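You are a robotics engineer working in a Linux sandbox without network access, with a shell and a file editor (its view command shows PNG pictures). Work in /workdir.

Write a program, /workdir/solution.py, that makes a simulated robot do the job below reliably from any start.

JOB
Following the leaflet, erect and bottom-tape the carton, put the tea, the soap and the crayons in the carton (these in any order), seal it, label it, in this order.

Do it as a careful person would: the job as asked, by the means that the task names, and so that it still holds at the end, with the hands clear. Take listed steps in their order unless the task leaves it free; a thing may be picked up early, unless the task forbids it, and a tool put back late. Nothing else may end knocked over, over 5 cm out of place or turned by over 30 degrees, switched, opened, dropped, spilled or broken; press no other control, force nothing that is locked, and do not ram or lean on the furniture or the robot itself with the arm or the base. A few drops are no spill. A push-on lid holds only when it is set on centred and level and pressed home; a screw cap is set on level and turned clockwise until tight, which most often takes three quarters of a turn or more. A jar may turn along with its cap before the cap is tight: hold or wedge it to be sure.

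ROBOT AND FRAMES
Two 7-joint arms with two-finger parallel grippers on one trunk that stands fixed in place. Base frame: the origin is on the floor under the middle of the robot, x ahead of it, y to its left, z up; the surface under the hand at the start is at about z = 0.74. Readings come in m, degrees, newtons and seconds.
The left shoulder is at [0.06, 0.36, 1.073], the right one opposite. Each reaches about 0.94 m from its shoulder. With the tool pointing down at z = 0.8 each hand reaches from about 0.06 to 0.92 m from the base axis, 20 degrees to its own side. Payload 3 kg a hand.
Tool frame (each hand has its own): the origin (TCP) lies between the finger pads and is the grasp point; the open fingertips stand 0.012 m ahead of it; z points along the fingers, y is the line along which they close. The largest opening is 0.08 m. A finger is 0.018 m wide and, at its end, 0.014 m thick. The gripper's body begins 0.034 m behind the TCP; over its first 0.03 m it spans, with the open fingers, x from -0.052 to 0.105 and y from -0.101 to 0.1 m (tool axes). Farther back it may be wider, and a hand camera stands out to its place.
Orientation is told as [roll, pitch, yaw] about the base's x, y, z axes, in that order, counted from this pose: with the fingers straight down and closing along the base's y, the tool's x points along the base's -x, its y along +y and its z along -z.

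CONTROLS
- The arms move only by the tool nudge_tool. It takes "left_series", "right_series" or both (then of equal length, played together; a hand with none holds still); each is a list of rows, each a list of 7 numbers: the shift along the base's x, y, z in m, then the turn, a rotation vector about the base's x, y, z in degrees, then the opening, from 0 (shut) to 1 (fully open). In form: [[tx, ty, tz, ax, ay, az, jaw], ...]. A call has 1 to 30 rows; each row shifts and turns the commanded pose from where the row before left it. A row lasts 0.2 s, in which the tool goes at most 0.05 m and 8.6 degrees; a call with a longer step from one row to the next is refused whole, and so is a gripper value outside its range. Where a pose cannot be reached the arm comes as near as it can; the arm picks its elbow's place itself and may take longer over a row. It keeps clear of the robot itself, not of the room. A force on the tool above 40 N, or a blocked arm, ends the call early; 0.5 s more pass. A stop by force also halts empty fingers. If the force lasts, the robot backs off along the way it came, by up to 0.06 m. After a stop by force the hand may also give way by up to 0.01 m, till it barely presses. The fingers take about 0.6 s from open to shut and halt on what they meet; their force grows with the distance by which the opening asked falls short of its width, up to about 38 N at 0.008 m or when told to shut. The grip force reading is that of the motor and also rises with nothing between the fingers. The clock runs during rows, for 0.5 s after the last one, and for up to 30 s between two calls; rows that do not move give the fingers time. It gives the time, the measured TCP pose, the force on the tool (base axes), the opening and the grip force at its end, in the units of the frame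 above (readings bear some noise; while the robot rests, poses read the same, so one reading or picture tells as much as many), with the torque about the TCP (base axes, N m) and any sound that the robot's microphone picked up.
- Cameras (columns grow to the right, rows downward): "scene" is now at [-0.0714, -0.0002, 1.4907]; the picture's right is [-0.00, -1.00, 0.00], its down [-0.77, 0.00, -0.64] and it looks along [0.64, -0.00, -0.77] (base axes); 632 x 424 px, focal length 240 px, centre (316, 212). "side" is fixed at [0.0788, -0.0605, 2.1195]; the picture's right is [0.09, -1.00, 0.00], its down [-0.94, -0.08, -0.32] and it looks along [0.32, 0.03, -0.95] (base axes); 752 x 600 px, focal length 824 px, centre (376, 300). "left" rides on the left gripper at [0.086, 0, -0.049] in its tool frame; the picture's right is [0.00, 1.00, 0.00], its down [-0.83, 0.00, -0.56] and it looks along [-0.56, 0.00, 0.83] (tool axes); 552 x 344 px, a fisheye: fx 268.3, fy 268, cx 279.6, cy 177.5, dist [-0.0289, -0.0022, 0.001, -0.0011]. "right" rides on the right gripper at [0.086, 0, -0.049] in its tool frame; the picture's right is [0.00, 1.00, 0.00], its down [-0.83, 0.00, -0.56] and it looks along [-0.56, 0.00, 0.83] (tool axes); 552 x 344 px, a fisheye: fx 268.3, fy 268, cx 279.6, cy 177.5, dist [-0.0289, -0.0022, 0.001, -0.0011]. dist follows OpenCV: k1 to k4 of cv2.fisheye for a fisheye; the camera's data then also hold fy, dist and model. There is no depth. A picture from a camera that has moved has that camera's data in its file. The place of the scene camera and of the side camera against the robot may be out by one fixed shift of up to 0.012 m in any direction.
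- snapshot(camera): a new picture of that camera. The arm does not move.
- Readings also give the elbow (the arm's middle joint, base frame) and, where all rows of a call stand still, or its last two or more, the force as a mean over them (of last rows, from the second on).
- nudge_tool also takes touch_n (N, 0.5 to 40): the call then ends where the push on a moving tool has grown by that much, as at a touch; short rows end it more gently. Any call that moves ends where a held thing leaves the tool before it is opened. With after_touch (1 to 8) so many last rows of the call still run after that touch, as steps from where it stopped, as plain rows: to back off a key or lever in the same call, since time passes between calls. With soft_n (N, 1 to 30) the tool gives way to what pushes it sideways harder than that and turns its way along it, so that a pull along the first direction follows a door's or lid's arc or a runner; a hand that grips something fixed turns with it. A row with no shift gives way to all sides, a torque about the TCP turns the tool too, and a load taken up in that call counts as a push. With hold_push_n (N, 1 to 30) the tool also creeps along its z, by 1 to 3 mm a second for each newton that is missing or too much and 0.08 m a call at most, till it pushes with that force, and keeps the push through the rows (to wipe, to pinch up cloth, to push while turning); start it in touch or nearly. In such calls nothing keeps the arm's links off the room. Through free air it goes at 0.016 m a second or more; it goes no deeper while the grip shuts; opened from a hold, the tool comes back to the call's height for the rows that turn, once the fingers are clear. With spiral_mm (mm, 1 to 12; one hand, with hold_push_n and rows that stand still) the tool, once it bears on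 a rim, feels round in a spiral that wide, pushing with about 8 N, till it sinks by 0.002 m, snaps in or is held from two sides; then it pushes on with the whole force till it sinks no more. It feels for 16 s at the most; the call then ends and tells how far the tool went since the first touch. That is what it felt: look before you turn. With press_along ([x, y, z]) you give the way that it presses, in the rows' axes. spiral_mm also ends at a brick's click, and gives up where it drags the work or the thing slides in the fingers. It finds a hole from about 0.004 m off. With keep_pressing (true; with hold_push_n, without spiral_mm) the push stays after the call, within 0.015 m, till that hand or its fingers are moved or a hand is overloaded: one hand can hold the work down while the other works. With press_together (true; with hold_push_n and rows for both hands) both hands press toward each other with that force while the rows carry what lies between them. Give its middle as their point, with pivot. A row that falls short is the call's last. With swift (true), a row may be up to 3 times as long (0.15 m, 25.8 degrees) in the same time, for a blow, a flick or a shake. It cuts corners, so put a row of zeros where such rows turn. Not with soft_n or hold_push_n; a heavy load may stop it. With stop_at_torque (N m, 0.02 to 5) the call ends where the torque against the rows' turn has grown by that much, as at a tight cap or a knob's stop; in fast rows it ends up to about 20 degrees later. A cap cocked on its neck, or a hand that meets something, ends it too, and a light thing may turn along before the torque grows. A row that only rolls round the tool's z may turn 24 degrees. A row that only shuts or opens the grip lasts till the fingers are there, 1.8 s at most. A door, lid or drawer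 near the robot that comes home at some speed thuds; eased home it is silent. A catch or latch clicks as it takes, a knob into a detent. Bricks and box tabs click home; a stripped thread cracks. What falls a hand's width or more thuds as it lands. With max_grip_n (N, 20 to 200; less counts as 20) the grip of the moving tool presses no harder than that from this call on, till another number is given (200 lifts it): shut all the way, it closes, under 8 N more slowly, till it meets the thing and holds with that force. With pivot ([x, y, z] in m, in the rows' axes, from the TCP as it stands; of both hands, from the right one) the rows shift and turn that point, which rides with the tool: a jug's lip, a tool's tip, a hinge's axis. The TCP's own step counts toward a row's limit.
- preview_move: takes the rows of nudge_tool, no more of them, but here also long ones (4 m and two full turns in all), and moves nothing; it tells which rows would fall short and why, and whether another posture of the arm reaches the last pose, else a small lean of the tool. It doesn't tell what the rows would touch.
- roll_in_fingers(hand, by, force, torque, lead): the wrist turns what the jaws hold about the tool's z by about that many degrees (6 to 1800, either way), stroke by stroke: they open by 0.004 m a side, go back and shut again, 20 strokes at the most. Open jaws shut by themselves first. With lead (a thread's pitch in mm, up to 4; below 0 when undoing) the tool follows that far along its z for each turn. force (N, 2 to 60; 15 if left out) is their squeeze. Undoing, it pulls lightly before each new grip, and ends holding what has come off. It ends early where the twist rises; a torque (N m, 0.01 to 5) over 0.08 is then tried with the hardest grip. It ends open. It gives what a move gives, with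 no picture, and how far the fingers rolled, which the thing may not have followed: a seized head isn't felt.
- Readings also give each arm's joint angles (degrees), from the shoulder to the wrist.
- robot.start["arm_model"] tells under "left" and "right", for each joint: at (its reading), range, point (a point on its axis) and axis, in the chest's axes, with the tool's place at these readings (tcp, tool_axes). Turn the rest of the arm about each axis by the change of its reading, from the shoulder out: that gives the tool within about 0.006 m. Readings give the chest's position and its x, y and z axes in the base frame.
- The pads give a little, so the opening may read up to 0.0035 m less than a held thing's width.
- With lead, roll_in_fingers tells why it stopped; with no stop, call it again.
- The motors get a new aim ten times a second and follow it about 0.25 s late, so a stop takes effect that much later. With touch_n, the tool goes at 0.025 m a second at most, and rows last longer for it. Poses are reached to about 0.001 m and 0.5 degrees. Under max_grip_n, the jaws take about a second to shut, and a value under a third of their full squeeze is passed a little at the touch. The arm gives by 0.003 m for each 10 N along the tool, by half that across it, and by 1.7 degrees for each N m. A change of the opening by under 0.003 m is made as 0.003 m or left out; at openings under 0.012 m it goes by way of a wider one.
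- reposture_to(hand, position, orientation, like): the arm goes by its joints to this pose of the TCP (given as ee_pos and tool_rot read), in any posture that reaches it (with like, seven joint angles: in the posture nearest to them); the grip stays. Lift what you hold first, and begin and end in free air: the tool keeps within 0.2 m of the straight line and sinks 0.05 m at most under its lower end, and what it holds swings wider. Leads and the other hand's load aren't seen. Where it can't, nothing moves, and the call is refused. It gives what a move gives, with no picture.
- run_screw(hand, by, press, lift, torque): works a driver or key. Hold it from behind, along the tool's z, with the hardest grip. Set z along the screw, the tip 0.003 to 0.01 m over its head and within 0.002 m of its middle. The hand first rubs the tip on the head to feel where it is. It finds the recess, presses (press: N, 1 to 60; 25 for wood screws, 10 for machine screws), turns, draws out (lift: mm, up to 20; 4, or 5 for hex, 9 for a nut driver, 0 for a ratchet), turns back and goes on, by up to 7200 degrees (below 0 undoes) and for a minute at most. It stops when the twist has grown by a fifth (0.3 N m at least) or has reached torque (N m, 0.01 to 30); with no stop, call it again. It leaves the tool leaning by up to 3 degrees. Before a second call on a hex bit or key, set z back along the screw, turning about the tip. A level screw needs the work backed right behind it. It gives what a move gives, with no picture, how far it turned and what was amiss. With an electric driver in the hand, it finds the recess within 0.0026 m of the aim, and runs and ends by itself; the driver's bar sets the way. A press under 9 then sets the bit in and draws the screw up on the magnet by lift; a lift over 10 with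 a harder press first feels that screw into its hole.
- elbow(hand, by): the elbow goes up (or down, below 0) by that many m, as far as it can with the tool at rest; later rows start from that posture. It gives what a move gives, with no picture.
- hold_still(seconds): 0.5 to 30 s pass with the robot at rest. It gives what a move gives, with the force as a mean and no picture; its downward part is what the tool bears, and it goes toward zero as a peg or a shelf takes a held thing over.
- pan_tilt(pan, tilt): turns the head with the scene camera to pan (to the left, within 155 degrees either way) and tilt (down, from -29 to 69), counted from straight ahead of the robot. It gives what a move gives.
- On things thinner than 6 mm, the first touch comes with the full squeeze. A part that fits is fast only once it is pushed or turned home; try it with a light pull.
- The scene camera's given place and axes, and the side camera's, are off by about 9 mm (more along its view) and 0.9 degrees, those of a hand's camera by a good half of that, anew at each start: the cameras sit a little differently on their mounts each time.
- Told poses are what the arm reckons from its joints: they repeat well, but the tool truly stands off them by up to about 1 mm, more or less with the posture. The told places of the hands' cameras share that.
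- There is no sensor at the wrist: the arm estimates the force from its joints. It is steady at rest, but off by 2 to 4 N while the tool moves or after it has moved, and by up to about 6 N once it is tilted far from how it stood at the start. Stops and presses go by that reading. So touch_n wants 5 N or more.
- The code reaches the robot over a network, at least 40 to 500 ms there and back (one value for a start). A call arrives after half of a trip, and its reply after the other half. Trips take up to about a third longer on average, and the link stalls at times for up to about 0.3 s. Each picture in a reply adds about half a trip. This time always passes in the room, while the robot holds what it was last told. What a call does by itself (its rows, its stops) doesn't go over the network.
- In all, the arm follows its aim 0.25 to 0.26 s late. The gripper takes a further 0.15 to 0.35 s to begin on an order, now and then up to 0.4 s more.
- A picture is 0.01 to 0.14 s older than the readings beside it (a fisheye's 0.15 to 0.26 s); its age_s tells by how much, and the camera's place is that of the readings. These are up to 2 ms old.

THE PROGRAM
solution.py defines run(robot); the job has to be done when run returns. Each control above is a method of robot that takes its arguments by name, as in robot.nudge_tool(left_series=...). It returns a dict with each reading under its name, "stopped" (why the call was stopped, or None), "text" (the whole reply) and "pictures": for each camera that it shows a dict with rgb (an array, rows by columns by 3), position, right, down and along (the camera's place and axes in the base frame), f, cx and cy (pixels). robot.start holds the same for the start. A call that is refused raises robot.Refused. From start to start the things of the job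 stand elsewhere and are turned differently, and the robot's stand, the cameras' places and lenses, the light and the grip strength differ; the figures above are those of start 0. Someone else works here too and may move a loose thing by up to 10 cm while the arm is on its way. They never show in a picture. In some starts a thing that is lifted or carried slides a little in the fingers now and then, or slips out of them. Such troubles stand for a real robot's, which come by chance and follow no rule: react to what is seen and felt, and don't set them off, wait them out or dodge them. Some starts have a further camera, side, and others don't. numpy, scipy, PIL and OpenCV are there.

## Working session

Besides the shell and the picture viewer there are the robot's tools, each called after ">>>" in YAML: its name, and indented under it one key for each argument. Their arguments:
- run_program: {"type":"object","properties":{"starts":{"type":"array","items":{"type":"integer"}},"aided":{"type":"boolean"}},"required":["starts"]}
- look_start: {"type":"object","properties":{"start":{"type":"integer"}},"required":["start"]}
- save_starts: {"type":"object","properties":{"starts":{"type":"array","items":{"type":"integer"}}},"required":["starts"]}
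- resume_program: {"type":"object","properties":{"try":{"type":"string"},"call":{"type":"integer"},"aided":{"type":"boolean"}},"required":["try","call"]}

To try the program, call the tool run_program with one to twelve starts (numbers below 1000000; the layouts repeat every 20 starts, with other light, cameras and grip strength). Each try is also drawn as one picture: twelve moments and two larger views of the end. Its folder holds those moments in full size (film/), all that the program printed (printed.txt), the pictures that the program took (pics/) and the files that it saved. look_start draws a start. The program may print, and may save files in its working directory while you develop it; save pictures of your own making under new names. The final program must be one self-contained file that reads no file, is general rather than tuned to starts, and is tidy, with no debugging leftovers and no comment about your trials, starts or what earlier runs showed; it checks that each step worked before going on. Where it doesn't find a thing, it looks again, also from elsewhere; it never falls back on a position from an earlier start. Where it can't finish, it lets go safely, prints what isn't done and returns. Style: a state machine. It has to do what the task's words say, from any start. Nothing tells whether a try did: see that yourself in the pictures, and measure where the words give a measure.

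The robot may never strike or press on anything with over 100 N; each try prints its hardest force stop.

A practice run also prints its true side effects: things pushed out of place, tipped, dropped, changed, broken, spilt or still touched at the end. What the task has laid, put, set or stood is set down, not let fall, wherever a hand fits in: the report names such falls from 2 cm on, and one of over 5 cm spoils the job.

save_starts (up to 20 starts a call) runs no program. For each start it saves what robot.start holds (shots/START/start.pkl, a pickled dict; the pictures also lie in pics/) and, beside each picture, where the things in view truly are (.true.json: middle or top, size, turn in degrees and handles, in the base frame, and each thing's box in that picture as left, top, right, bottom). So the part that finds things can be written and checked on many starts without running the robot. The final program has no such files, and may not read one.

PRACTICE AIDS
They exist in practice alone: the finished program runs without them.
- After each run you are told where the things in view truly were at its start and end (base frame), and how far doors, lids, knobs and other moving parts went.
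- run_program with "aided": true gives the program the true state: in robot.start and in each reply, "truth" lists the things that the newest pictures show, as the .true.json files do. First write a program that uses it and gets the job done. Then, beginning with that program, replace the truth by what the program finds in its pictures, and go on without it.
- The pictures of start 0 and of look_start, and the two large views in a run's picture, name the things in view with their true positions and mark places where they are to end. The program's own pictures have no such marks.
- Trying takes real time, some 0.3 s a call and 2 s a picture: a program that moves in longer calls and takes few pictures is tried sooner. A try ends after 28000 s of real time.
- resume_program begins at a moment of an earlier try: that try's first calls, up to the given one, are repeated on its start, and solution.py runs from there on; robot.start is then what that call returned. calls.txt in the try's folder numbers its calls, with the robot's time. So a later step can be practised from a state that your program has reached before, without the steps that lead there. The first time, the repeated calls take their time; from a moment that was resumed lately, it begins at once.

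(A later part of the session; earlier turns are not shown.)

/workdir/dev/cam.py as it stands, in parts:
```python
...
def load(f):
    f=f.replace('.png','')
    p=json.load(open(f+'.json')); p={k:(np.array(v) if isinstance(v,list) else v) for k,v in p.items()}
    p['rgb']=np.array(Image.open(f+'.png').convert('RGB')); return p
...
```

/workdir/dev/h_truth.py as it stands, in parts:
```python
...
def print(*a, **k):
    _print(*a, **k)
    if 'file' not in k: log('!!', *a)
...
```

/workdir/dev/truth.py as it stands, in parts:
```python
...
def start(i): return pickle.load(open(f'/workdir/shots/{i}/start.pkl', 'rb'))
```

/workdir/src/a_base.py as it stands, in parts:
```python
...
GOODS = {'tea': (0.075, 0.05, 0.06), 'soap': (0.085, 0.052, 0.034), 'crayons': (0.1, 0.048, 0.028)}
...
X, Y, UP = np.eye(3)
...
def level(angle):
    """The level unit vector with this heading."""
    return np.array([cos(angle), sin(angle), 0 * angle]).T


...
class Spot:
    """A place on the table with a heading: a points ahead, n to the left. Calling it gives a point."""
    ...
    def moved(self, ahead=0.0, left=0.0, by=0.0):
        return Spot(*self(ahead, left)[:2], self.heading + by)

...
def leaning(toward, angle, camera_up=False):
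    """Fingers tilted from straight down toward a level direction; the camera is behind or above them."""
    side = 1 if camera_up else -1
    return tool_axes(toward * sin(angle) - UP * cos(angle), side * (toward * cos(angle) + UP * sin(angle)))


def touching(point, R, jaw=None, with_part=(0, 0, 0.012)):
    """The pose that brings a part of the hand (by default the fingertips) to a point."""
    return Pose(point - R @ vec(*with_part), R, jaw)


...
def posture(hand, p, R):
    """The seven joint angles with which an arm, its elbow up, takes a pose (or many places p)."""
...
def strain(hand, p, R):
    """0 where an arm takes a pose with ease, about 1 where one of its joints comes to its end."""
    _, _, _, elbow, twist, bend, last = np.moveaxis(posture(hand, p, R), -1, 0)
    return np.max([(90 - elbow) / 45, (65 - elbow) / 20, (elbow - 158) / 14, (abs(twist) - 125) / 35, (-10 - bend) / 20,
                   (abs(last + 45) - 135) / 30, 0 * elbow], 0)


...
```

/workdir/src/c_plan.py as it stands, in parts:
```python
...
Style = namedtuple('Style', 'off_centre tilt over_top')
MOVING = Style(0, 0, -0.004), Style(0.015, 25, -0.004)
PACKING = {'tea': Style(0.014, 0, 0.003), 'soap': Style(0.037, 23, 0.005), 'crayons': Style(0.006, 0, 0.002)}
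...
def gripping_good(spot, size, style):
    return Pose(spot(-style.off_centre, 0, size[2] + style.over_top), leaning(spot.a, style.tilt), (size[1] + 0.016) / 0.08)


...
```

```bash
cd /workdir && sed -n '/^class Block/,$p' src/c_plan.py | head -330; grep -n "^def \|^class \|^[A-Z_]* = " src/c_plan.py
```

```text
class Block:
    """The room that a thing takes; its near face may lean back by slope."""

    def __init__(self, spot, size, slope=0.0):
        self.spot, self.size, self.slope = spot, size, slope

    def gap(self, balls):
        """How far the nearest of some balls (x, y, z, radius) keeps off."""
        a, n, z = np.moveaxis(self.spot.local(balls[..., :3]), -1, 0)
        length, width, height = self.size
        front = (self.slope * z - a - length / 2) / np.hypot(1, self.slope)
        out = np.stack([np.maximum(front, a - length / 2), abs(n) - width / 2, z - height])
        return (np.linalg.norm(np.maximum(out, 0), axis=0) + np.minimum(out.max(0), 0) - balls[..., 3]).min(-1)


def gun_blocks(gun):
    return [Block(gun.moved(-0.08, -0.016), (0.14, 0.024, 0.042)), Block(gun.moved(0.046, 0.008), (0.105, 0.11, 0.058)),
            Block(gun.moved(0.125, -0.04), (0.06, 0.05, 0.058))]


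def carton_blocks(box):
    """The upright carton, its long flaps spread."""
    return [Block(box, (0.21, 0.15, 0.175)), Block(box, (0.2, 0.28, 0.135))]


GUN_BALLS = ((-0.108, 0, 0, 0.016), (*HUB[:2], 0, 0.053), (0.168, 0.037, 0, 0.027))


def hand_balls(pose, load=()):
    """The hand as balls (x, y, z, radius)."""
    half = 0.04 * (pose.jaw or 0)
    balls = [(0, y, z, r) for y in np.linspace(-0.08, 0.08, 7) for z, r in ((-0.056, 0.023), (-0.087, 0.026), (-0.135, 0.022))]
    balls += [(-0.032, 0, -0.063, 0.027), (0.09, 0, -0.068, 0.022), (0, 0, -0.15, 0.046), (0, 0, -0.235, 0.05)]
    balls += [(0, s * (half + y), z, r) for s in (1, -1) for y, z, r in ((0.007, 0.004, 0.008), (0.016, -0.022, 0.011))]
    balls = np.array(balls + list(load))
    return np.c_[pose.p + balls[:, :3] @ pose.R.T, balls[:, 3]]


def sheet(spot, length, width, height=0.0, spacing=0.06):
    """Points (balls without size) all over a level rectangle."""
    points = product(*(np.linspace(-side / 2, side / 2, int(side / spacing) + 2) for side in (length, width)))
    return np.array([(*spot(a, n, height), 0) for a, n in points])


def spread_over(places, balls):
    """A copy of the balls for each of the places."""
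    return np.c_[places, np.zeros(len(places))][:, None] + balls


def cheapest(choices):
    """Of tuples that begin with a cost, the rest of the cheapest."""
    return min(choices, key=lambda choice: choice[0])[1:]


def cramped(gap):
    return np.maximum(1 - gap / 0.04, 0) ** 4


def awkward(p, R):
    """What it costs, counted as lost room, for the right hand to come down to a pose."""
    return 0.008 * np.maximum(strain('right', p, R), strain('right', p + 0.28 * UP, R)) ** 4


class Layout:
    """What stands where on the table, and the choice of places to work in."""

    def __init__(self, table, leaflet, label, gun, goods):
        self.table, self.gun, self.label, self.goods = table, gun, label, goods
        self.leaflet = Block(leaflet, LEAFLET, LEAFLET_SLOPE)
        self.work = self.stand = self.swept = self.open_carton = None

    def fixed_blocks(self):
        return [self.leaflet, Block(self.label.moved(0.026), FEEDER), Block(self.label, (*LABEL, FEEDER[2]))]

    def blocks(self, without=None):
        return (self.fixed_blocks() + gun_blocks(self.gun) + (carton_blocks(self.open_carton) if self.open_carton else [])
                + [good for name, good in self.goods.items() if name != without])

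    def gap(self, balls, without=None):
        return np.min([block.gap(balls) for block in self.blocks(without)], 0)

    def places(self):
        places = np.array([(x, y, 0) for x in np.arange(0.34, 0.66, 0.01) for y in np.arange(-0.06, 0.35, 0.01)])
        if self.table.margin(places).max() < 0.1:
            raise Trouble('there is no place to work on the table')
        return places[self.table.margin(places) > 0.09]

    def place_costs(self, places, empty_handed, with_gun, card, footprint):
        """How cramped some steps, given about the base's axis, are at each place; and the room that they sweep."""
        low = np.vstack([card] + [hand_balls(pose) for _, pose in empty_handed])
        swept = np.vstack([low] + [hand_balls(pose, GUN_BALLS if hand == 'left' else ()) for hand, pose in with_gun])
        gaps = [block.gap(spread_over(places, swept)) for block in self.fixed_blocks()]
        gaps += [block.gap(spread_over(places, low)) for block in gun_blocks(self.gun)]
        gaps.append(Block(Spot(*SHOULDER['left'][:2], 0), (0.24, 0.24, 0.42)).gap(spread_over(places, swept)))
        gaps.append(self.table.margin(spread_over(places, footprint)).min(1) + 0.01)
        strains = [strain(hand, places + pose.p, pose.R) ** 4 for hand, pose in empty_handed + with_gun]
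        return sum(map(cramped, gaps)) + sum(strains), swept

    def work_costs(self, places, heading):
        box = Spot(0, 0, heading)
        poses = [(h, clamping(box, s, turned, 0.02)) for h, s in SIDE.items() for turned in (0, 30, 90, 150, 180)]
        poses += [(h, beside_flap(box, rim, s, angle)) for h, s in SIDE.items() for rim, angle in zip(RIM.values(), (-55, -80))]
        poses.append(('right', Arms.aloft(folding_end(box, RIM['bottom'], 1, 0, FLAP))))
        with_gun = [('left', pose) for rim in RIM.values() for pose in taping(box, rim, TAPE_START + TAPE_FAR[2::4] + TAPE_CUT[-1:] + TAPE_END[:1])]
        with_gun.append(('right', holding_seam(box, RIM['top'], 0)))
        corners = [clamping(box, side, turned, -0.012).p + turn(box.n * turned) @ (end * LENGTH / 2 * box.a + up * UP)
                   for turned, side, end, up in product(range(0, 181, 15), (1, -1), (1, -1), (-0.105, 0.07))]
        card = np.vstack([sheet(box, 0.21, 0.27, 0.09), np.c_[corners, np.zeros(len(corners))]])
        return self.place_costs(places, poses, with_gun, card, sheet(box, LENGTH, WIDTH))

    def stand_costs(self, places, flat):
        stand = Spot(0, 0, 0)
        lying, tube = stand.moved(by=-90), stand.moved(by=72)
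        pairs = [(pinning(lying, 0.01), lifting_flap(lying, 0, 0.08)), opening(stand, 0), opening(stand, 90),
                 squeezing(tube, 36, 36, 0.03), squeezing(tube, 36, 130)]
        card = np.vstack([sheet(Spot(0, 0, flat.heading).toward(lying, share), *FLAT) for share in np.linspace(0, 1, 13)])
        return self.place_costs(places, [item for pair in pairs for item in zip(HANDS, pair)], [], card, sheet(stand, 0.24, 0.1))

    def choose_places(self, flat):
        """Where to open the carton (stand) and where to do the rest (work): with most room and reach, and leaving room for the goods."""
        places = self.places()
        distance = np.linalg.norm((places - flat.origin)[:, :2], axis=1)
        headings = np.arange(-25, 6, 5)
        work_costs, work_swept = zip(*[self.work_costs(places, heading) for heading in headings])
        work_costs = np.array(work_costs) + 2 * distance ** 2 + 0.002 * abs(headings)[:, None]
        stand_costs, stand_swept = self.stand_costs(places, flat)
        choices = []
        for _ in range(8):
            turned, work = np.unravel_index(work_costs.argmin(), work_costs.shape)
            work = places[work]
            costs = stand_costs + 0.2 * distance + 0.4 * np.linalg.norm(places - work, axis=1)
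            stand = places[costs.argmin()]
            self.work, self.stand = Spot(*work[:2], headings[turned]), Spot(*stand[:2], 0)
            slide = [sheet(flat.toward(Spot(*stand[:2], flat.heading), share), *FLAT) for share in (0, 0.5)]
            slide += [sheet(self.stand.moved(by=50).toward(self.work, share), 0.24, 0.18) for share in (0, 0.5, 1)]
            self.swept = np.vstack([work_swept[turned] + (*work, 0), stand_swept + (*stand, 0)] + slide)
            lack = max(0.012 - self.room_for_goods(), 0)
            choices.append((work_costs.min() + costs.min() + (lack / 0.005) ** 2, self.work, self.stand, self.swept))
            if not lack:
                break
            work_costs[:, places[:, 1] < work[1] + 0.03] += 100
            stand_costs[places[:, 1] < stand[1] + 0.03] += 1
        self.work, self.stand, self.swept = cheapest(choices)

    def labelling_place(self, box):
        """Where the sealed carton leaves room at the feeder and both hands reach its lid."""
        places, spot, lid = self.places(), Spot(0, 0, box.heading), RIM['top'] + CARD
        label = label_place(spot)
        poses = [('right', laying_label(label, lid, 0.02)), ('left', pressing_label(label, 0.04, -0.012, lid))]
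        costs, _ = self.place_costs(places, poses, [], *[sheet(spot, LENGTH, WIDTH)] * 2)
        at_feeder = np.vstack([hand_balls(holding_label(self.label, ahead, FEEDER[2])) for ahead in (-0.08, -0.04)])
        costs += cramped(Block(spot, (LENGTH, WIDTH, lid)).gap(spread_over(-places, at_feeder)))
        x, y, _ = places[np.argmin(costs + 0.5 * np.linalg.norm((places - box.origin)[:, :2], axis=1))]
        return Spot(x, y, box.heading)

    def flipping_place(self):
        """Near the gun's own place, but not too near the shoulder, and with room for its nose to trail."""
        def room(spot):
            trail = sheet(spot.moved(0.1), 0.4, 0.14)
            return min(0.03, self.table.margin(trail).min(), *[block.gap(trail) for block in self.fixed_blocks()])

        return max((Spot(max(self.gun.x, 0.56), self.gun.y + left, heading) for left in (0, 0.03, 0.06) for heading in (10, 0, 20)), key=room)

    def room_for_goods(self):
        trial, least = copy(self), 1
        trial.goods = dict(self.goods)
        for name in self.in_the_way():
            spot, room = trial.free_place(name)
            trial.goods[name] = Block(spot, self.goods[name].size)
            least = min(least, room)
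        return least

    def in_the_way(self):
        return [name for name, good in self.goods.items() if good.gap(self.swept) < 0.02]

    def best_grip(self, name, styles, spot=None):
        """Of some ways to grip a good, from either end, the first with room for the hand: its pose, the good's spot and that room."""
        choices = []
        for rank, (style, by) in enumerate(product(styles, (0, 180))):
            turned = (spot or self.goods[name].spot).moved(by=by)
            pose = gripping_good(turned, self.goods[name].size, style)
            room = self.gap(np.vstack([hand_balls(pose), hand_balls(pose.raised(0.1))]), name)
            room = min(room, 0.008) - awkward(pose.p, pose.R)
            choices.append((1e-4 * (rank // 2) + 5e-6 * abs(wrap(turned.heading - 50)) - room, pose, turned, room))
        return cheapest(choices)

    def free_place(self, name):
        """A spot for a good, out of the way of the work and with room to take it up again; and that room."""
        good = self.goods[name]
        places = np.array([(x, y, 0) for x in np.arange(0.25, 0.85, 0.01) for y in np.arange(-0.6, 0.4, 0.01)])
        low = self.swept[self.swept[:, 2] - self.swept[:, 3] < TABLE + good.size[2] + 0.025]
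        work_gap = (np.linalg.norm(places[:, None, :2] - low[:, :2], axis=2) - low[:, 3]).min(1) - 0.055
        choices = []
        for heading in range(-30, 121, 30):
            spot = Spot(0, 0, heading)
            body = spread_over(places, sheet(spot, *good.size[:2]))
            poses = [gripping_good(spot, good.size, style) for style in (MOVING[0], packing_style(name, good.size))]
            hands = spread_over(places, np.vstack([*map(hand_balls, poses)]))
            room = np.min([work_gap - 0.02, self.gap(body, name), self.table.margin(body).min(1) - 0.01, self.gap(hands, name) + 0.01,
                           *[block.gap(hands) + 0.01 for block in carton_blocks(self.work)]], 0)
            cost = (-np.minimum(room, 0.03) + 3 * sum(awkward(places + pose.p, pose.R) for pose in poses)
                    + 0.01 * np.linalg.norm((places - good.spot.origin)[:, :2], axis=1))
            choices.append((cost.min(), Spot(*places[cost.argmin(), :2], heading), room[cost.argmin()]))
        return cheapest(choices)

    def easiest(self, carton, ways):
        """Of some ways for the left hand, the first that has room beside the shut carton and is within reach."""
        blocks = self.fixed_blocks() + [Block(carton.box, (0.21, 0.15, RIM[carton.end] + 0.05))]
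        choices = []
        for rank, way in enumerate(ways):
            balls = np.vstack([hand_balls(pose) for pose in way + [way[0].raised(by) for by in (0.05, 0.1, 0.15)]])
            room, most_strain = min(block.gap(balls) for block in blocks), max(strain('left', pose.p, pose.R) for pose in way)
            choices.append((4 * cramped(2 * room) + most_strain ** 4 + 0.5 * rank / len(ways), way))
        return cheapest(choices)[0]

    def best_drag(self, name):
        """Shut fingertips on top of a good, and the shift that slides it to where it can be gripped."""
        good, shifts = self.goods[name], []
        for distance, heading in product((0.02, 0.04, 0.06), range(0, 360, 30)):
            shift = distance * level(heading)
            spot = Spot(*(good.spot.origin + shift)[:2], good.spot.heading)
            body = np.vstack([sheet(good.spot.toward(spot, share), *good.size[:2], spacing=0.015) for share in (0.5, 1)])
            room = min(self.best_grip(name, MOVING, spot)[2], self.gap(body, name) + 0.005, self.table.margin(spot.origin) - 0.025)
            shifts.append((0.01 * distance - room, shift))
        poses = [touching(good.spot(up=good.size[2]), leaning(level(yaw), 0), 0.0) for yaw in range(-60, 151, 15)]
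        return max(poses, key=lambda pose: self.gap(hand_balls(pose), name) - awkward(pose.p, pose.R)), *cheapest(shifts)
5:def pinning(flat, height):
10:def lifting_flap(flat, angle, radius):
17:def opening(stand, skew):
28:def squeezing(box, start_skew, skew, gap=0.0):
36:def holding_front_flap(box, skew, flaps, end):
41:def spreading(box, rim, side, angle, lever):
49:def folding_end(box, rim, end, angle, radius, inward=-0.003):
55:def holding_ends(box, rim, depth):
60:def folding_side(box, rim, side, angle):
68:def beside_flap(box, rim, side, angle):
72:def holding_seam(box, rim, depth):
77:def holding_lid(box, rim, depth):
85:TAPE_START = ((-0.125, 0.09, 96, 0), (-0.125, -0.049, 96, 0))
86:TAPE_NEAR = ((-0.108, -0.044, 96, 0), (-0.108, -0.036, 96, 0.7), (-0.108, 0.003, 96, 0.7))
87:TAPE_CORNER = ((-0.108, 0.007, 98, 0.1), (-0.106, 0.018, 100, 0), (-0.1, 0.027, 102, 0), (-0.092, 0.026, 103, 0))
88:TAPE_LAND = ((-0.091, 0.013, 103, 0), (-0.045, 0.013, 112, 0))
89:TAPE_TOP = ((-0.02, 0.013, 102, 0), (0.0, 0.013, 90, 0), (0.05, 0.012, 70, 0), (0.1, 0.009, 55, 0))
90:TAPE_FAR = ((0.107, 0.012, 50, 0), (0.119, 0.012, 40, 0), (0.122, -0.003, 32, 0), (0.113, -0.006, 32, 0),
92:TAPE_CUT = tuple((np.interp(dip, (52, 70), (0.114, 0.121)), -0.044, dip, -1) for dip in range(46, 71, 4))
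93:TAPE_END = ((0.135, -0.04, 60, 0), (0.135, 0.08, 80, 0))
96:def taping(box, rim, way, slip=(0, 0), twist=10, skew=90):
108:def gripping_gun(gun, rolled=0.0):
114:def raising_gun(nose, facing, angle):
120:def sliding_gun(gun, goal, lean, yaw):
125:def turning_gun(gun, goal, lie, facing):
131:def tipping_gun(gun, lie, side, facing):
138:def clamping(box, side, turned, gap, lift=0.0):
147:def pushing(box, rim, side, gap):
155:MOVING = Style(0, 0, -0.004), Style(0.015, 25, -0.004)
156:PACKING = {'tea': Style(0.014, 0, 0.003), 'soap': Style(0.037, 23, 0.005), 'crayons': Style(0.006, 0, 0.002)}
157:BERTHS = {'tea': (-0.04, 180), 'soap': (0.018, 0), 'crayons': (0.035, 0)}       # the hand's place along the carton, and its yaw
160:def packing_style(name, size):
164:def gripping_good(spot, size, style):
168:def holding_label(label, ahead, height, jaw=None):
173:def label_place(box):
177:def laying_label(label, lid, laid):
183:def pressing_label(label, ahead, left, height):
189:class Block:
204:def gun_blocks(gun):
209:def carton_blocks(box):
214:GUN_BALLS = ((-0.108, 0, 0, 0.016), (*HUB[:2], 0, 0.053), (0.168, 0.037, 0, 0.027))
217:def hand_balls(pose, load=()):
227:def sheet(spot, length, width, height=0.0, spacing=0.06):
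233:def spread_over(places, balls):
238:def cheapest(choices):
243:def cramped(gap):
247:def awkward(p, R):
252:class Layout:
```

```bash
cd /workdir && cat dev/w1.py | head -40; sed -n 150,170p src/c_plan.py; head -c 600 runs/099_start126/calls.txt; python dev/w1.py 099_start126 345 400 | cut -c1-200
```

```text
"""w1 run from to [n]: pictures of a plain run"""
import sys, glob, cv2, numpy as np, os
d=glob.glob('/workdir/runs/'+sys.argv[1])[0]; out=[]
for f in sorted(glob.glob(d+'/pics/*.png')):
    b=os.path.basename(f); n=int(b.split('_')[0])
    if int(sys.argv[2])<=n<=int(sys.argv[3]) and ('left' in b or 'right' in b):
        im=cv2.imread(f); im=cv2.resize(np.uint8(255*(im/255)**0.7),None,fx=0.7,fy=0.7); cv2.putText(im,b[:-4],(3,18),0,0.6,(0,255,255),2); out.append(im)
out=out[:int((sys.argv+[8])[4])]; n=min(4,len(out)); out+=[out[0]*0]*(-len(out)%n)
cv2.imwrite('/tmp/a.png',np.vstack([np.hstack(out[i:i+n]) for i in range(0,len(out),n)]))


# The hand does not fit into the carton. So a low thing that goes on its floor is taken at one end and
# aslant, and hangs down to the floor when the hand stands upright; the crayons go on the soap.
Style = namedtuple('Style', 'off_centre tilt over_top')
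MOVING = Style(0, 0, -0.004), Style(0.015, 25, -0.004)
PACKING = {'tea': Style(0.014, 0, 0.003), 'soap': Style(0.037, 23, 0.005), 'crayons': Style(0.006, 0, 0.002)}
BERTHS = {'tea': (-0.04, 180), 'soap': (0.018, 0), 'crayons': (0.035, 0)}       # the hand's place along the carton, and its yaw


def packing_style(name, size):
    return PACKING[name] if size == GOODS[name] else Style(0.006 if name == 'tea' else 0, 0, 0.002)


def gripping_good(spot, size, style):
    return Pose(spot(-style.off_centre, 0, size[2] + style.over_top), leaning(spot.a, style.tilt), (size[1] + 0.016) / 0.08)


def holding_label(label, ahead, height, jaw=None):
    """The right hand from behind and left of the label, which slopes down and ahead from between its fingers."""
    return Pose(label(ahead, 0.004, height), tool_axes(unit(label.a - UP) - label.n, -label.n), jaw)
1 1.0 s nudge_tool
2 3.2 s reposture_to
3 5.1 s reposture_to
4 5.8 s nudge_tool
5 6.9 s hold_still
6 6.9 s snapshot
7 7.0 s snapshot
8 8.9 s reposture_to
9 11.1 s reposture_to
10 11.8 s nudge_tool
11 12.9 s hold_still
12 12.9 s snapshot
13 13.0 s snapshot
14 15.1 s reposture_to
15 16.8 s reposture_to
16 17.6 s nudge_tool
17 18.6 s hold_still
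18 18.7 s snapshot
19 18.8 s snapshot
20 21.1 s reposture_to
21 23.8 s reposture_to
22 24.5 s nudge_tool
23 25.6 s hold_still
24 25.6 s snapshot
25 25.7 s snapshot
26 58.4 s reposture_to
27 59.6 s nudge_tool
28 60.6 s hold_still
29 60.7 s snapshot
30 65.1 
```

```bash
cd /workdir && sed -n 365,450p runs/099_start126/calls.txt | awk '{printf "%s:%s:%s ", $1,$2,substr($4,1,4)}'; echo; ls runs/099_start126/pics | tail -60 | tr '\n' ' '; cat B; cat dev/mk.py; cat dev/y6.py
```

```text
365:696.7:repo 366:697.9:nudg 367:698.9:hold 368:699.0:snap 369:702.2:nudg 370:706.4:repo 371:708.5:nudg 372:710.0:hold 373:711.2:nudg 374:712.0:nudg 375:713.1:nudg 376:715.1:repo 377:717.8:repo 378:719.3:nudg 379:721.4:repo 380:723.5:repo 381:724.3:nudg 382:725.3:hold 383:725.4:snap 384:725.5:snap 385:730.9:repo 386:732.0:nudg 387:733.1:hold 388:733.2:snap 389:736.5:nudg 390:740.5:repo 391:742.7:nudg 392:744.2:hold 393:745.4:nudg 394:746.1:nudg 395:747.3:nudg 396:749.5:repo 397:752.1:repo 398:753.5:nudg 399:755.5:repo 400:757.7:repo 401:758.4:nudg 402:759.5:hold 403:759.5:snap 404:759.6:snap 405:765.6:repo 406:766.7:nudg 407:767.8:hold 408:767.8:snap 409:770.9:nudg 410:775.0:repo 411:777.1:nudg 412:778.6:hold 413:779.6:nudg 414:780.4:nudg 415:781.5:nudg 416:783.5:repo 417:786.2:repo 418:787.5:nudg 419:789.6:repo 420:791.7:repo 421:792.5:nudg 422:793.5:hold 423:793.6:snap 424:793.7:snap 425:798.7:repo 426:799.8:nudg 427:800.9:hold 428:800.9:snap 429:804.2:nudg 430:808.3:repo 431:810.5:nudg 432:812.0:hold 433:813.0:nudg 434:813.8:nudg 435:814.9:nudg 436:817.1:repo 437:819.7:repo 438:821.1:nudg 439:823.1:repo 440:825.3:repo 441:826.0:nudg 442:827.1:hold 443:827.1:snap 444:827.2:snap 445:832.6:repo 446:833.8:nudg 447:834.8:hold 448:834.9:snap 449:838.1:nudg 450:842.2:repo 
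348_right.json 348_right.png 352_right.json 352_right.png 360_right.json 360_right.png 376_left.json 376_left.png 377_right.json 377_right.png 381_right.json 381_right.png 405_left.json 405_left.png 406_right.json 406_right.png 410_right.json 410_right.png 415_right.json 415_right.png 431_left.json 431_left.png 432_right.json 432_right.png 436_right.json 436_right.png 452_left.json 452_left.png 453_right.json 453_right.png 457_right.json 457_right.png 473_left.json 473_left.png 474_right.json 474_right.png 478_right.json 478_right.png 493_left.json 493_left.png 494_right.json 494_right.png 499_right.json 499_right.png 514_left.json 514_left.png 515_right.json 515_right.png 519_right.json 519_right.png 535_left.json 535_left.png 536_right.json 536_right.png 540_right.json 540_right.png 556_left.json 556_left.png 557_right.json 557_right.png #!/usr/bin/env python3
"""B [truth] [stop=a,b] [resume=RUN@CALL] [extra=file] | B final"""
import sys, glob, pickle
a = dict((x.split('=') + [''])[:2] for x in sys.argv[1:])
s = '\n\n\n'.join(open(f).read().strip('\n') for f in sorted(glob.glob('/workdir/src/*.py'))) + '\n'
if 'final' not in a:
    s = s.replace("        if area > 200 and covered", "        self.dbg = round(float(covered / (area + 1)), 2), round(float(shown / (length + 1)), 2), round(fine(best))\n        if area > 200 and covered")
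    s = s.replace("    def world(self, points):", "    def __repr__(self):\n        return f'({self.x:.3f}, {self.y:.3f}) heading {self.heading:.1f}'\n\n    def world(self, points):")
    res = None
    if 'resume' in a:
        r, c = a['resume'].split('@'); st = pickle.load(open(glob.glob(f'/workdir/runs/{int(r.split("_")[0]):03d}_start{(r+"_*").split("_")[1]}/states.pkl')[0], 'rb'))[int(c)]
        if 'state' in a: st[0]['state'] = a['state']
        res = (int(c), pickle.dumps(st))
    s += f"\nTRUTH = {'truth' in a}; STOP = {a.get('stop', '').split(',')}; RESUME = {res!r}\n"
    s += open('/workdir/dev/h_log.py').read() + open('/workdir/dev/h_truth.py').read()
    if 'extra' in a: s += open(a['extra']).read()
open('/workdir/solution.py', 'w').write(s); compile(s, 'solution.py', 'exec')
"""states.pkl for plain runs"""
from pr import *
h=open('/workdir/dev/h_log.py').read(); exec(h[h.index('def _plain'):h.index('def _rich')])
def state(name, calls, carton, done, **more):
    r=Run(name); P=[r.pic(n) for n in r.first]; place=lambda s:s.fit(P,r.table).spot
    goods={n:Block(place(GoodShape(n,s)),s) for n,s in GOODS.items()}
    L=Layout(r.table,place(LeafletShape()),place(FeederShape()),place(GunShape()),goods); flat=place(FlatShape()); L.choose_places(flat)
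    packed={n:L.goods.pop(n) for n in GOODS if f'pack the {n}' in done}
    for n,s in more.pop('goods',{}).items(): L.goods[n].spot=s
    print(name,L.gun,L.work,L.leaflet.spot)
    out={}
    for c,st in calls.items():
        j=dict(state=st,visits=Counter(),done=set(done),layout=L,flat=None if carton else flat,carton=carton,before=None,gun=L.gun if carton else None,packed=packed,**more)
        out[c]=({k:_plain(v) for k,v in j.items()},None,dict(mounts=r.mounts,colours=r.colours,table=_plain(r.table)))
    pickle.dump(out,open(r.d+'/states.pkl','wb'))
if __name__=='__main__':
    state('087_start104',{277:'check_gun'},Carton(Spot(0.506,0.118,-13),89,(88,88,52,51),'bottom'),['erect the carton'],goods=dict(tea=Spot(0.751,-0.22,0),soap=Spot(0.449,-0.24,0)))
    state('087_start105',{487:'check_gun',511:'check_gun',757:'check_gun'},Carton(Spot(0.508,0.03,-4),92.6,SEALED,'top'),Job.STEPS[:5],sounded_right=True)
    state('087_start106',{25:'make_room'},None,[])
from mk import *
state('095_start121',{446:'check_gun',395:'check_gun'},Carton(Spot(0.394,-0.063,0),87.3,SEALED,'bottom'),['erect the carton'],goods=dict(tea=Spot(0.51,-0.379,30),soap=Spot(0.64,-0.388,120)),sounded_right=True)
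state('095_start123',{601:'check_gun'},Carton(Spot(0.49,0.12,-15),92.2,(88,88,48,48),'top'),Job.STEPS[:5])
```

```bash
cd /workdir && export OMP_NUM_THREADS=1 && sed -n 325,366p runs/099_start126/calls.txt | awk '{printf "%s:%s:%s ", $1,$2,substr($4,1,4)}'; echo; python dev/w1.py 099_start126 376 440 12; cat dev/pr.py | head -40
```

```text
325:633.7:nudg 326:636.8:repo 327:638.8:repo 328:640.1:nudg 329:641.2:hold 330:641.2:snap 331:641.3:snap 332:646.6:repo 333:647.8:nudg 334:648.9:hold 335:648.9:snap 336:652.4:nudg 337:655.3:repo 338:658.7:nudg 339:659.5:nudg 340:660.6:nudg 341:661.7:nudg 342:662.7:nudg 343:663.6:nudg 344:664.6:nudg 345:665.6:nudg 346:666.5:nudg 347:668.1:hold 348:669.3:nudg 349:670.0:nudg 350:672.2:nudg 351:674.2:repo 352:676.4:repo 353:678.0:nudg 354:680.0:repo 355:682.2:repo 356:682.9:nudg 357:684.0:hold 358:684.0:snap 359:684.1:snap 360:690.2:repo 361:691.4:nudg 362:692.4:hold 363:692.5:snap 364:695.8:nudg 365:696.7:repo 366:697.9:nudg 
"""plain runs: pictures with the program's own calibration"""
import sys, glob, json, os, pickle, cv2, numpy as np
src='\n\n\n'.join(open(f).read() for f in sorted(glob.glob('/workdir/src/*.py')))
src=src.replace("        if area > 200 and covered", "        self.dbg = round(float(covered / (area + 1)), 2), round(float(shown / (length + 1)), 2), round(fine(best)); self.best = best\n        if area > 200 and covered")
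src=src.replace("    def world(self, points):", "    def __repr__(self):\n        return f'({self.x:.3f}, {self.y:.3f}) heading {self.heading:.1f}'\n\n    def world(self, points):")
exec(src)
class Run:
    def __init__(s, name):
        s.d=glob.glob('/workdir/runs/'+name)[0]; s.files={}
        for f in sorted(glob.glob(s.d+'/pics/*.png')):
            n,h=os.path.basename(f)[:-4].split('_')
            if h in HANDS and int(n): s.files[int(n)]=(h,f)
        s.first=sorted(s.files)[:8]; snaps=[s.told(n) for n in s.first]
        c=s.d+'/cal.pkl'
        if not os.path.exists(c): pickle.dump(fit_mounts(snaps),open(c,'wb'))
        s.mounts=pickle.load(open(c,'rb'))
        s.colours={h: table_colour([t for hand,t in snaps if hand==h]) for h in HANDS}
        s.table=Table([s.pic(n) for n in s.first])
    def told(s,n):
        h,f=s.files[n]; t=json.load(open(f[:-3]+'json')); t['rgb']=cv2.imread(f)[...,::-1].copy(); t['position']=np.array(t['position']); return h,t
    def pic(s,n):
        h,t=s.told(n); p=Picture(t,s.mounts[h],s.colours[h]); p.rgb=t['rgb']; return p
def draw(p, faces, im=None, col=(255,0,255), k=2):
    im=cv2.resize(p.rgb,None,fx=k,fy=k) if im is None else im
    for f in faces:
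        ring=np.vstack([np.linspace(a,b,8) for a,b in zip(f,np.roll(f,-1,0))])
        cv2.polylines(im,[np.int32((p.project(ring)+0.5)*k-0.5)],True,col,1)
    return im
```

View /tmp/a.png

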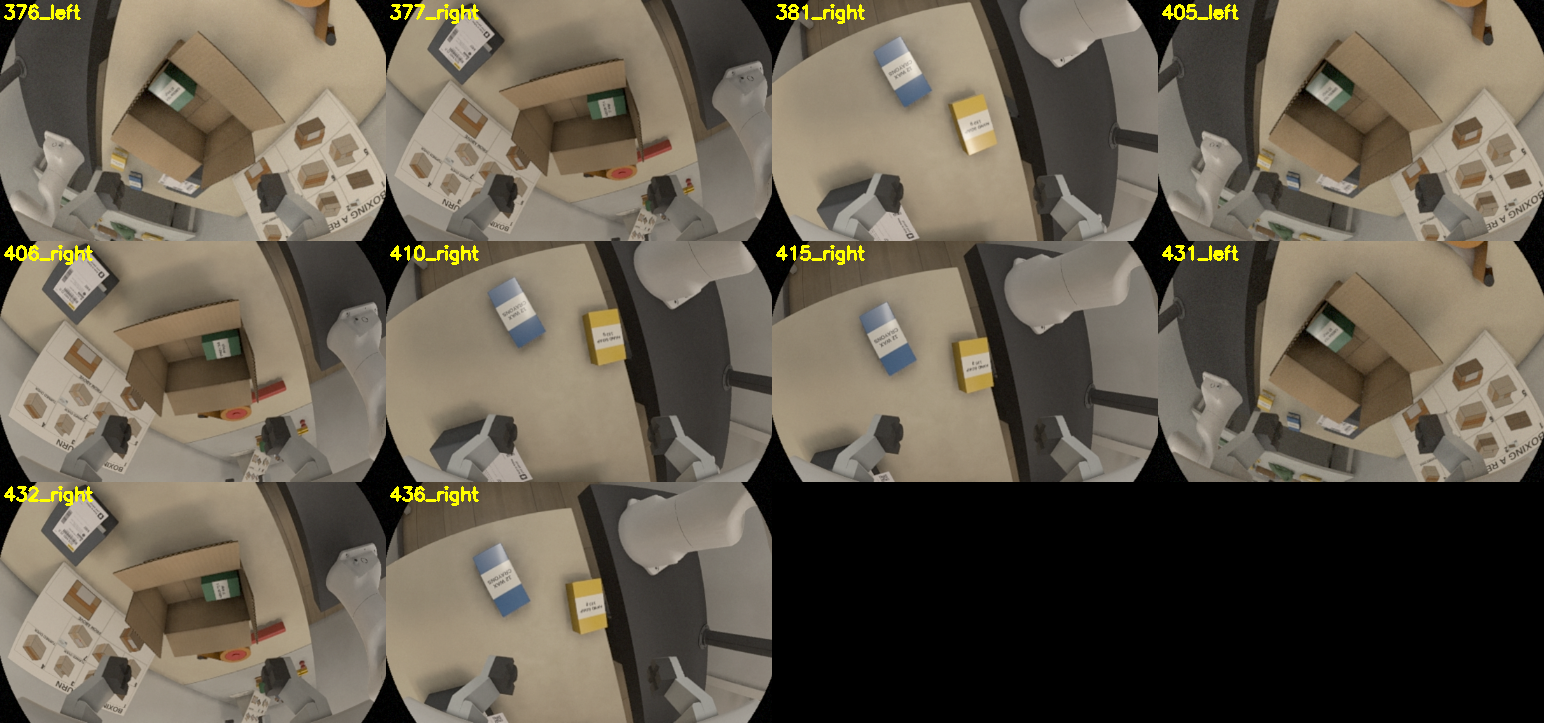

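```bash
cd /workdir && export OMP_NUM_THREADS=1 && cat > dev/z1.py <<'E'
from pr import *
np.set_printoptions(precision=2,suppress=True,linewidth=200)
st=pickle.load(open(glob.glob('/workdir/shots/*/start.pkl')[0],'rb'))
print([j['range'] for j in st['arm_model']['right']['joints']] if 'joints' in st['arm_model']['right'] else st['arm_model']['right'])
for sp in (Spot(0.299,-0.223,-1),Spot(0.254,-0.256,-7)):
    for style in MOVING+(PACKING['soap'],Style(0.02,40,-0.004)):
        for by in (0,180):
            p=gripping_good(sp.moved(by=by),GOODS['soap'],style)
            print(sp,tuple(style),by,[round(float(strain('right',p.p+h*UP,p.R)),2) for h in (0,0.1,0.2,0.28)],posture('right',p.p,p.R).round(),posture('right',p.p+0.1*UP,p.R).round()[3])
    for yaw in range(-60,151,30):
        p=touching(sp(up=0.034), leaning(level(yaw), 0), 0.0)
        print(yaw,[round(float(strain('right',p.p+h*UP,p.R)),2) for h in (0,0.1,0.2,0.28)],posture('right',p.p,p.R).round())
E
cd dev && python z1.py; sed -n '/def good(/,/def holds/p' ../src/b_eyes.py
```

```text
{'at': [12.95, 5.2, 4.74, 119.3, -0.51, 55.48, 17.96], 'range': [[-164.0, 164.0], [-99.0, 99.0], [-164.0, 164.0], [6.0, 174.0], [-164.0, 164.0], [-33.0, 179.0], [-209.0, 119.0]], 'point': [[0.06, -0.36, 0.0], [0.06, -0.36, 0.0], [0.0879, -0.3536, 0.3147], [0.1662, -0.3286, 0.3072], [0.5119, -0.2172, 0.1578], [0.5119, -0.2172, 0.1578], [0.5957, -0.1901, 0.0509]], 'axis': [[0.0, 0.0, 1.0], [-0.2241, 0.9746, 0.0], [0.0884, 0.0203, 0.9959], [-0.3036, 0.9528, 0.0075], [0.784, 0.2543, -0.5662], [-0.3084, 0.9512, 0.0001], [0.0005, 0.0003, -1.0]], 'slides': [False, False, False, False, False, False, False], 'tcp': [0.5958, -0.19, -0.0491], 'tool_axes': [[-1.0, 0.0, -0.0005], [0.0, 1.0, 0.0003], [0.0005, 0.0003, -1.0]]}
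(0.299, -0.223) heading -1.0 (0, 0, -0.004) 0 [1.16, 1.45, 1.12, 0.51] [ 30.  11.   0. 174.  -0.  -5.  31.] 178.0
(0.299, -0.223) heading -1.0 (0, 0, -0.004) 180 [1.16, 1.45, 1.12, 0.51] [  30.   11.    0.  174.   -0.   -5. -149.] 178.0
(0.299, -0.223) heading -1.0 (0.015, 25, -0.004) 0 [0.57, 1.89, 2.19, 1.56] [  29.   10.    0.  166. -144.   21. -192.] 184.0
(0.299, -0.223) heading -1.0 (0.015, 25, -0.004) 180 [0.02, 0.18, 0.0, 0.0] [  26.   13.    0.  158.   20.   33. -173.] 161.0
(0.299, -0.223) heading -1.0 (0.037, 23, 0.005) 0 [0.8, 2.18, 2.24, 1.49] [  30.    6.    0.  169. -142.   19. -196.] 188.0
(0.299, -0.223) heading -1.0 (0.037, 23, 0.005) 180 [0.0, 0.01, 0.0, 0.0] [  24.   12.    0.  157.   17.   33. -171.] 158.0
(0.299, -0.223) heading -1.0 (0.02, 40, -0.004) 0 [0.97, 1.71, 2.53, 2.1] [  42.   10.    0.  172. -137.   41. -179.] 182.0
(0.299, -0.223) heading -1.0 (0.02, 40, -0.004) 180 [0.0, 0.0, 0.0, 0.0] [  21.   20.    0.  148.   18.   52. -174.] 150.0
-60 [1.25, 1.44, 1.01, 0.36] [ 30.   6.   0. 175.   0.  -1.  90.]
-30 [1.25, 1.44, 1.01, 0.36] [ 30.   6.   0. 175.  -0.  -1.  60.]
0 [1.25, 1.44, 1.01, 0.36] [ 30.   6.   0. 175.  -0.  -1.  30.]
30 [1.25, 1.44, 1.01, 0.36] [ 30.   6.   0. 175.   0.  -1.  -0.]
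60 [1.25, 1.44, 1.01, 0.36] [ 30.   6.   0. 175.   0.  -1. -30.]
90 [1.25, 1.44, 1.01, 0.36] [ 30.   6.   0. 175.  -0.  -1. -60.]
120 [1.25, 1.44, 1.01, 0.36] [ 30.   6.   0. 175.   0.  -1. -90.]
150 [1.25, 1.44, 1.01, 0.36] [  30.    6.    0.  175.   -0.   -1. -120.]
(0.254, -0.256) heading -7.0 (0, 0, -0.004) 0 [1.76, 2.17, 1.7, 0.96] [ 28.  10.   0. 183.  -0. -13.  35.] 188.0
(0.254, -0.256) heading -7.0 (0, 0, -0.004) 180 [1.76, 2.17, 1.7, 0.96] [  28.   10.    0.  183.   -0.  -13. -145.] 188.0
(0.254, -0.256) heading -7.0 (0.015, 25, -0.004) 0 [1.1, 2.62, 2.62, 1.87] [  32.    6.    0.  173. -141.   25. -181.] 195.0
(0.254, -0.256) heading -7.0 (0.015, 25, -0.004) 180 [0.69, 0.91, 0.56, 0.0] [  24.    9.    0.  168.   27.   28. -176.] 171.0
(0.254, -0.256) heading -7.0 (0.037, 23, 0.005) 0 [1.29, 2.13, 2.62, 1.73] [  34.    2.    0.  176. -137.   22. -183.] 188.0
(0.254, -0.256) heading -7.0 (0.037, 23, 0.005) 180 [0.59, 0.74, 0.36, 0.0] [  21.    7.    0.  166.   23.   29. -174.] 168.0
(0.254, -0.256) heading -7.0 (0.02, 40, -0.004) 0 [1.44, 2.62, 2.62, 2.35] [  49.    8.    0.  178. -130.   44. -173.] 195.0
(0.254, -0.256) heading -7.0 (0.02, 40, -0.004) 180 [0.0, 0.18, 0.0, 0.0] [  17.   15.    0.  158.   22.   46. -176.] 160.0
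-60 [1.87, 2.15, 1.57, 0.8] [ 28.   3.   0. 184.   0.  -7.  88.]
-30 [1.87, 2.15, 1.57, 0.8] [ 28.   3.   0. 184.   0.  -7.  58.]
0 [1.87, 2.15, 1.57, 0.8] [ 28.   3.   0. 184.   0.  -7.  28.]
30 [1.87, 2.15, 1.57, 0.8] [ 28.   3.   0. 184.   0.  -7.  -2.]
60 [1.87, 2.15, 1.57, 0.8] [ 28.   3.   0. 184.   0.  -7. -32.]
90 [1.87, 2.15, 1.57, 0.8] [ 28.   3.   0. 184.   0.  -7. -62.]
120 [1.87, 2.15, 1.57, 0.8] [ 28.   3.   0. 184.   0.  -7. -92.]
150 [1.87, 2.15, 1.57, 0.8] [  28.    3.    0.  184.    0.   -7. -122.]
    def good(self, name, guess):
        def view(spot):
            return {'right': viewing('right', spot(), 0.3 * UP - 0.13 * unit((spot() - SHOULDER['right']) * (1, 1, 0)))}

        sizes = [size for size in permutations(GOODS[name]) if size[0] > size[1]]           # it may lie on any side
        fit = self.find([GoodShape(name, size, guess.spot) for size in sizes], view)
        return Block(fit.spot, fit.shape.size)

    def gun(self, guess, height=0.29):
        """The gun's spot, and how it lies."""
        def view(gun):
            return {'left': viewing('left', gun(0.01), height * UP - 0.11 * gun.a)}

        fit = self.find([GunShape(guess), FlippedGunShape(guess), *[StandingGunShape(guess, lie) for lie in STANCES]], view)
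        return fit.spot, fit.shape.lie

    def label(self, guess):
        def view(label):
            return {'right': looking(label(-0.09, -0.03, 0.29), label(-0.01, 0, FEEDER[2]), label.a)}

        return self.find([FeederShape(guess)], view).spot

    def hub(self):
        hub = fit_hub(*self.glance('left'), self.arms.pose('left'))
        if hub is None:
            raise Trouble("the gun's hub is not to be seen in the hand")
        return hub

    def gun_slip(self, gripped_hub):
        """How far the gun has slid along its handle since it was gripped, and by what angle it has pivoted."""
        moved = self.hub() - gripped_hub
        pivot = moved[2] / HUB[0]
        return vec(moved[0] + pivot * HUB[2], np.degrees(pivot))

    # ---- checking

    def share(self, colour, points):
        """How many of some points have a colour in one of the latest pictures."""
        return np.max([p.at(p.tinted(colour), points) for p in self.pictures], 0).mean()

    def good_in_place(self, name, good):
        fit = GoodShape(name, good.size, good.spot).fit(self.glance('right'))
        return fit and fit.spot.near(good.spot, 0.008, 6)

    def gun_in_place(self, gun):
        self.glance('left')
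        return self.share('red', gun.world(grid(np.linspace(-0.13, -0.06, 15), (-0.02, -0.014), 0.04))) > 0.8

    def flat_in_place(self, flat):
        self.glance('right')
        around = grid(np.linspace(-0.2, 0.2, 21), np.linspace(-0.15, 0.15, 16), 0.011)
        return self.share('card', flat.world(around[(abs(around[..., :2]) > vec(*FLAT) / 2 + 0.02).any(-1)])) < 0.15

    def holds(self, box, name):
```

```bash
cd /workdir/dev && export OMP_NUM_THREADS=1 && sed -i 's/Spot(0.299,-0.223,-1),Spot(0.254,-0.256,-7)/Spot(0.299,-0.223,89),Spot(0.254,-0.256,83)/; s/range(-60,151,30)/()/; /^print(\[j/d' z1.py && python z1.py; cat > z2.py <<'E'
import glob, json, numpy as np
seen={}
for f in sorted(glob.glob('/workdir/shots/*/pics/*scene.true.json')):
    n=int(f.split('/')[3]); 
    if n%20 in seen: continue
    t=json.load(open(f)); seen[n%20]=t
t=seen[0]; print(type(t), list(t)[:5] if isinstance(t,dict) else t[0])
E
python z2.py
```

```text
(0.299, -0.223) heading 89.0 (0, 0, -0.004) 0 [1.16, 1.45, 1.12, 0.51] [ 30.  11.   0. 174.  -0.  -5. -59.] 178.0
(0.299, -0.223) heading 89.0 (0, 0, -0.004) 180 [1.16, 1.45, 1.12, 1.03] [ 30.  11.   0. 174.  -0.  -5. 121.] 178.0
(0.299, -0.223) heading 89.0 (0.015, 25, -0.004) 0 [0.51, 1.53, 1.57, 1.0] [  27.   10.    0.  165.  108.   23. -170.] 179.0
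(0.299, -0.223) heading 89.0 (0.015, 25, -0.004) 180 [0.38, 0.91, 1.17, 1.3] [  36.   12.    0.  161.  -43.   30. -191.] 165.0
(0.299, -0.223) heading 89.0 (0.037, 23, 0.005) 0 [0.67, 1.7, 1.52, 0.9] [  24.    7.    0.  167.  102.   21. -167.] 182.0
(0.299, -0.223) heading 89.0 (0.037, 23, 0.005) 180 [0.47, 0.93, 1.15, 1.27] [  39.   10.    0.  160.  -37.   30. -194.] 163.0
(0.299, -0.223) heading 89.0 (0.02, 40, -0.004) 0 [0.61, 1.41, 1.59, 1.13] [  12.   12.    0.  167.  101.   40. -177.] 178.0
(0.299, -0.223) heading 89.0 (0.02, 40, -0.004) 180 [0.3, 0.65, 0.9, 1.06] [  45.   18.    0.  153.  -38.   47. -189.] 157.0
(0.254, -0.256) heading 83.0 (0, 0, -0.004) 0 [1.76, 2.17, 1.7, 0.96] [ 28.  10.   0. 183.  -0. -13. -55.] 188.0
(0.254, -0.256) heading 83.0 (0, 0, -0.004) 180 [1.76, 2.17, 1.7, 1.17] [ 28.  10.   0. 183.  -0. -13. 125.] 188.0
(0.254, -0.256) heading 83.0 (0.015, 25, -0.004) 0 [1.04, 2.48, 2.24, 1.47] [  23.    7.    0.  173.  119.   25. -178.] 193.0
(0.254, -0.256) heading 83.0 (0.015, 25, -0.004) 180 [0.78, 1.13, 1.05, 1.15] [  34.    8.    0.  169.  -45.   27. -185.] 174.0
(0.254, -0.256) heading 83.0 (0.037, 23, 0.005) 0 [1.21, 2.6, 2.13, 1.31] [  20.    3.    0.  175.  113.   22. -175.] 194.0
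(0.254, -0.256) heading 83.0 (0.037, 23, 0.005) 180 [0.74, 0.98, 1.02, 1.11] [  38.    6.    0.  168.  -38.   27. -188.] 172.0
(0.254, -0.256) heading 83.0 (0.02, 40, -0.004) 0 [1.16, 2.28, 2.31, 1.6] [   5.    9.    0.  174.  106.   41. -185.] 190.0
(0.254, -0.256) heading 83.0 (0.02, 40, -0.004) 180 [0.19, 0.54, 0.78, 0.92] [  44.   14.    0.  161.  -35.   44. -185.] 165.0
<class 'dict'> ['time_s', 'things']
```

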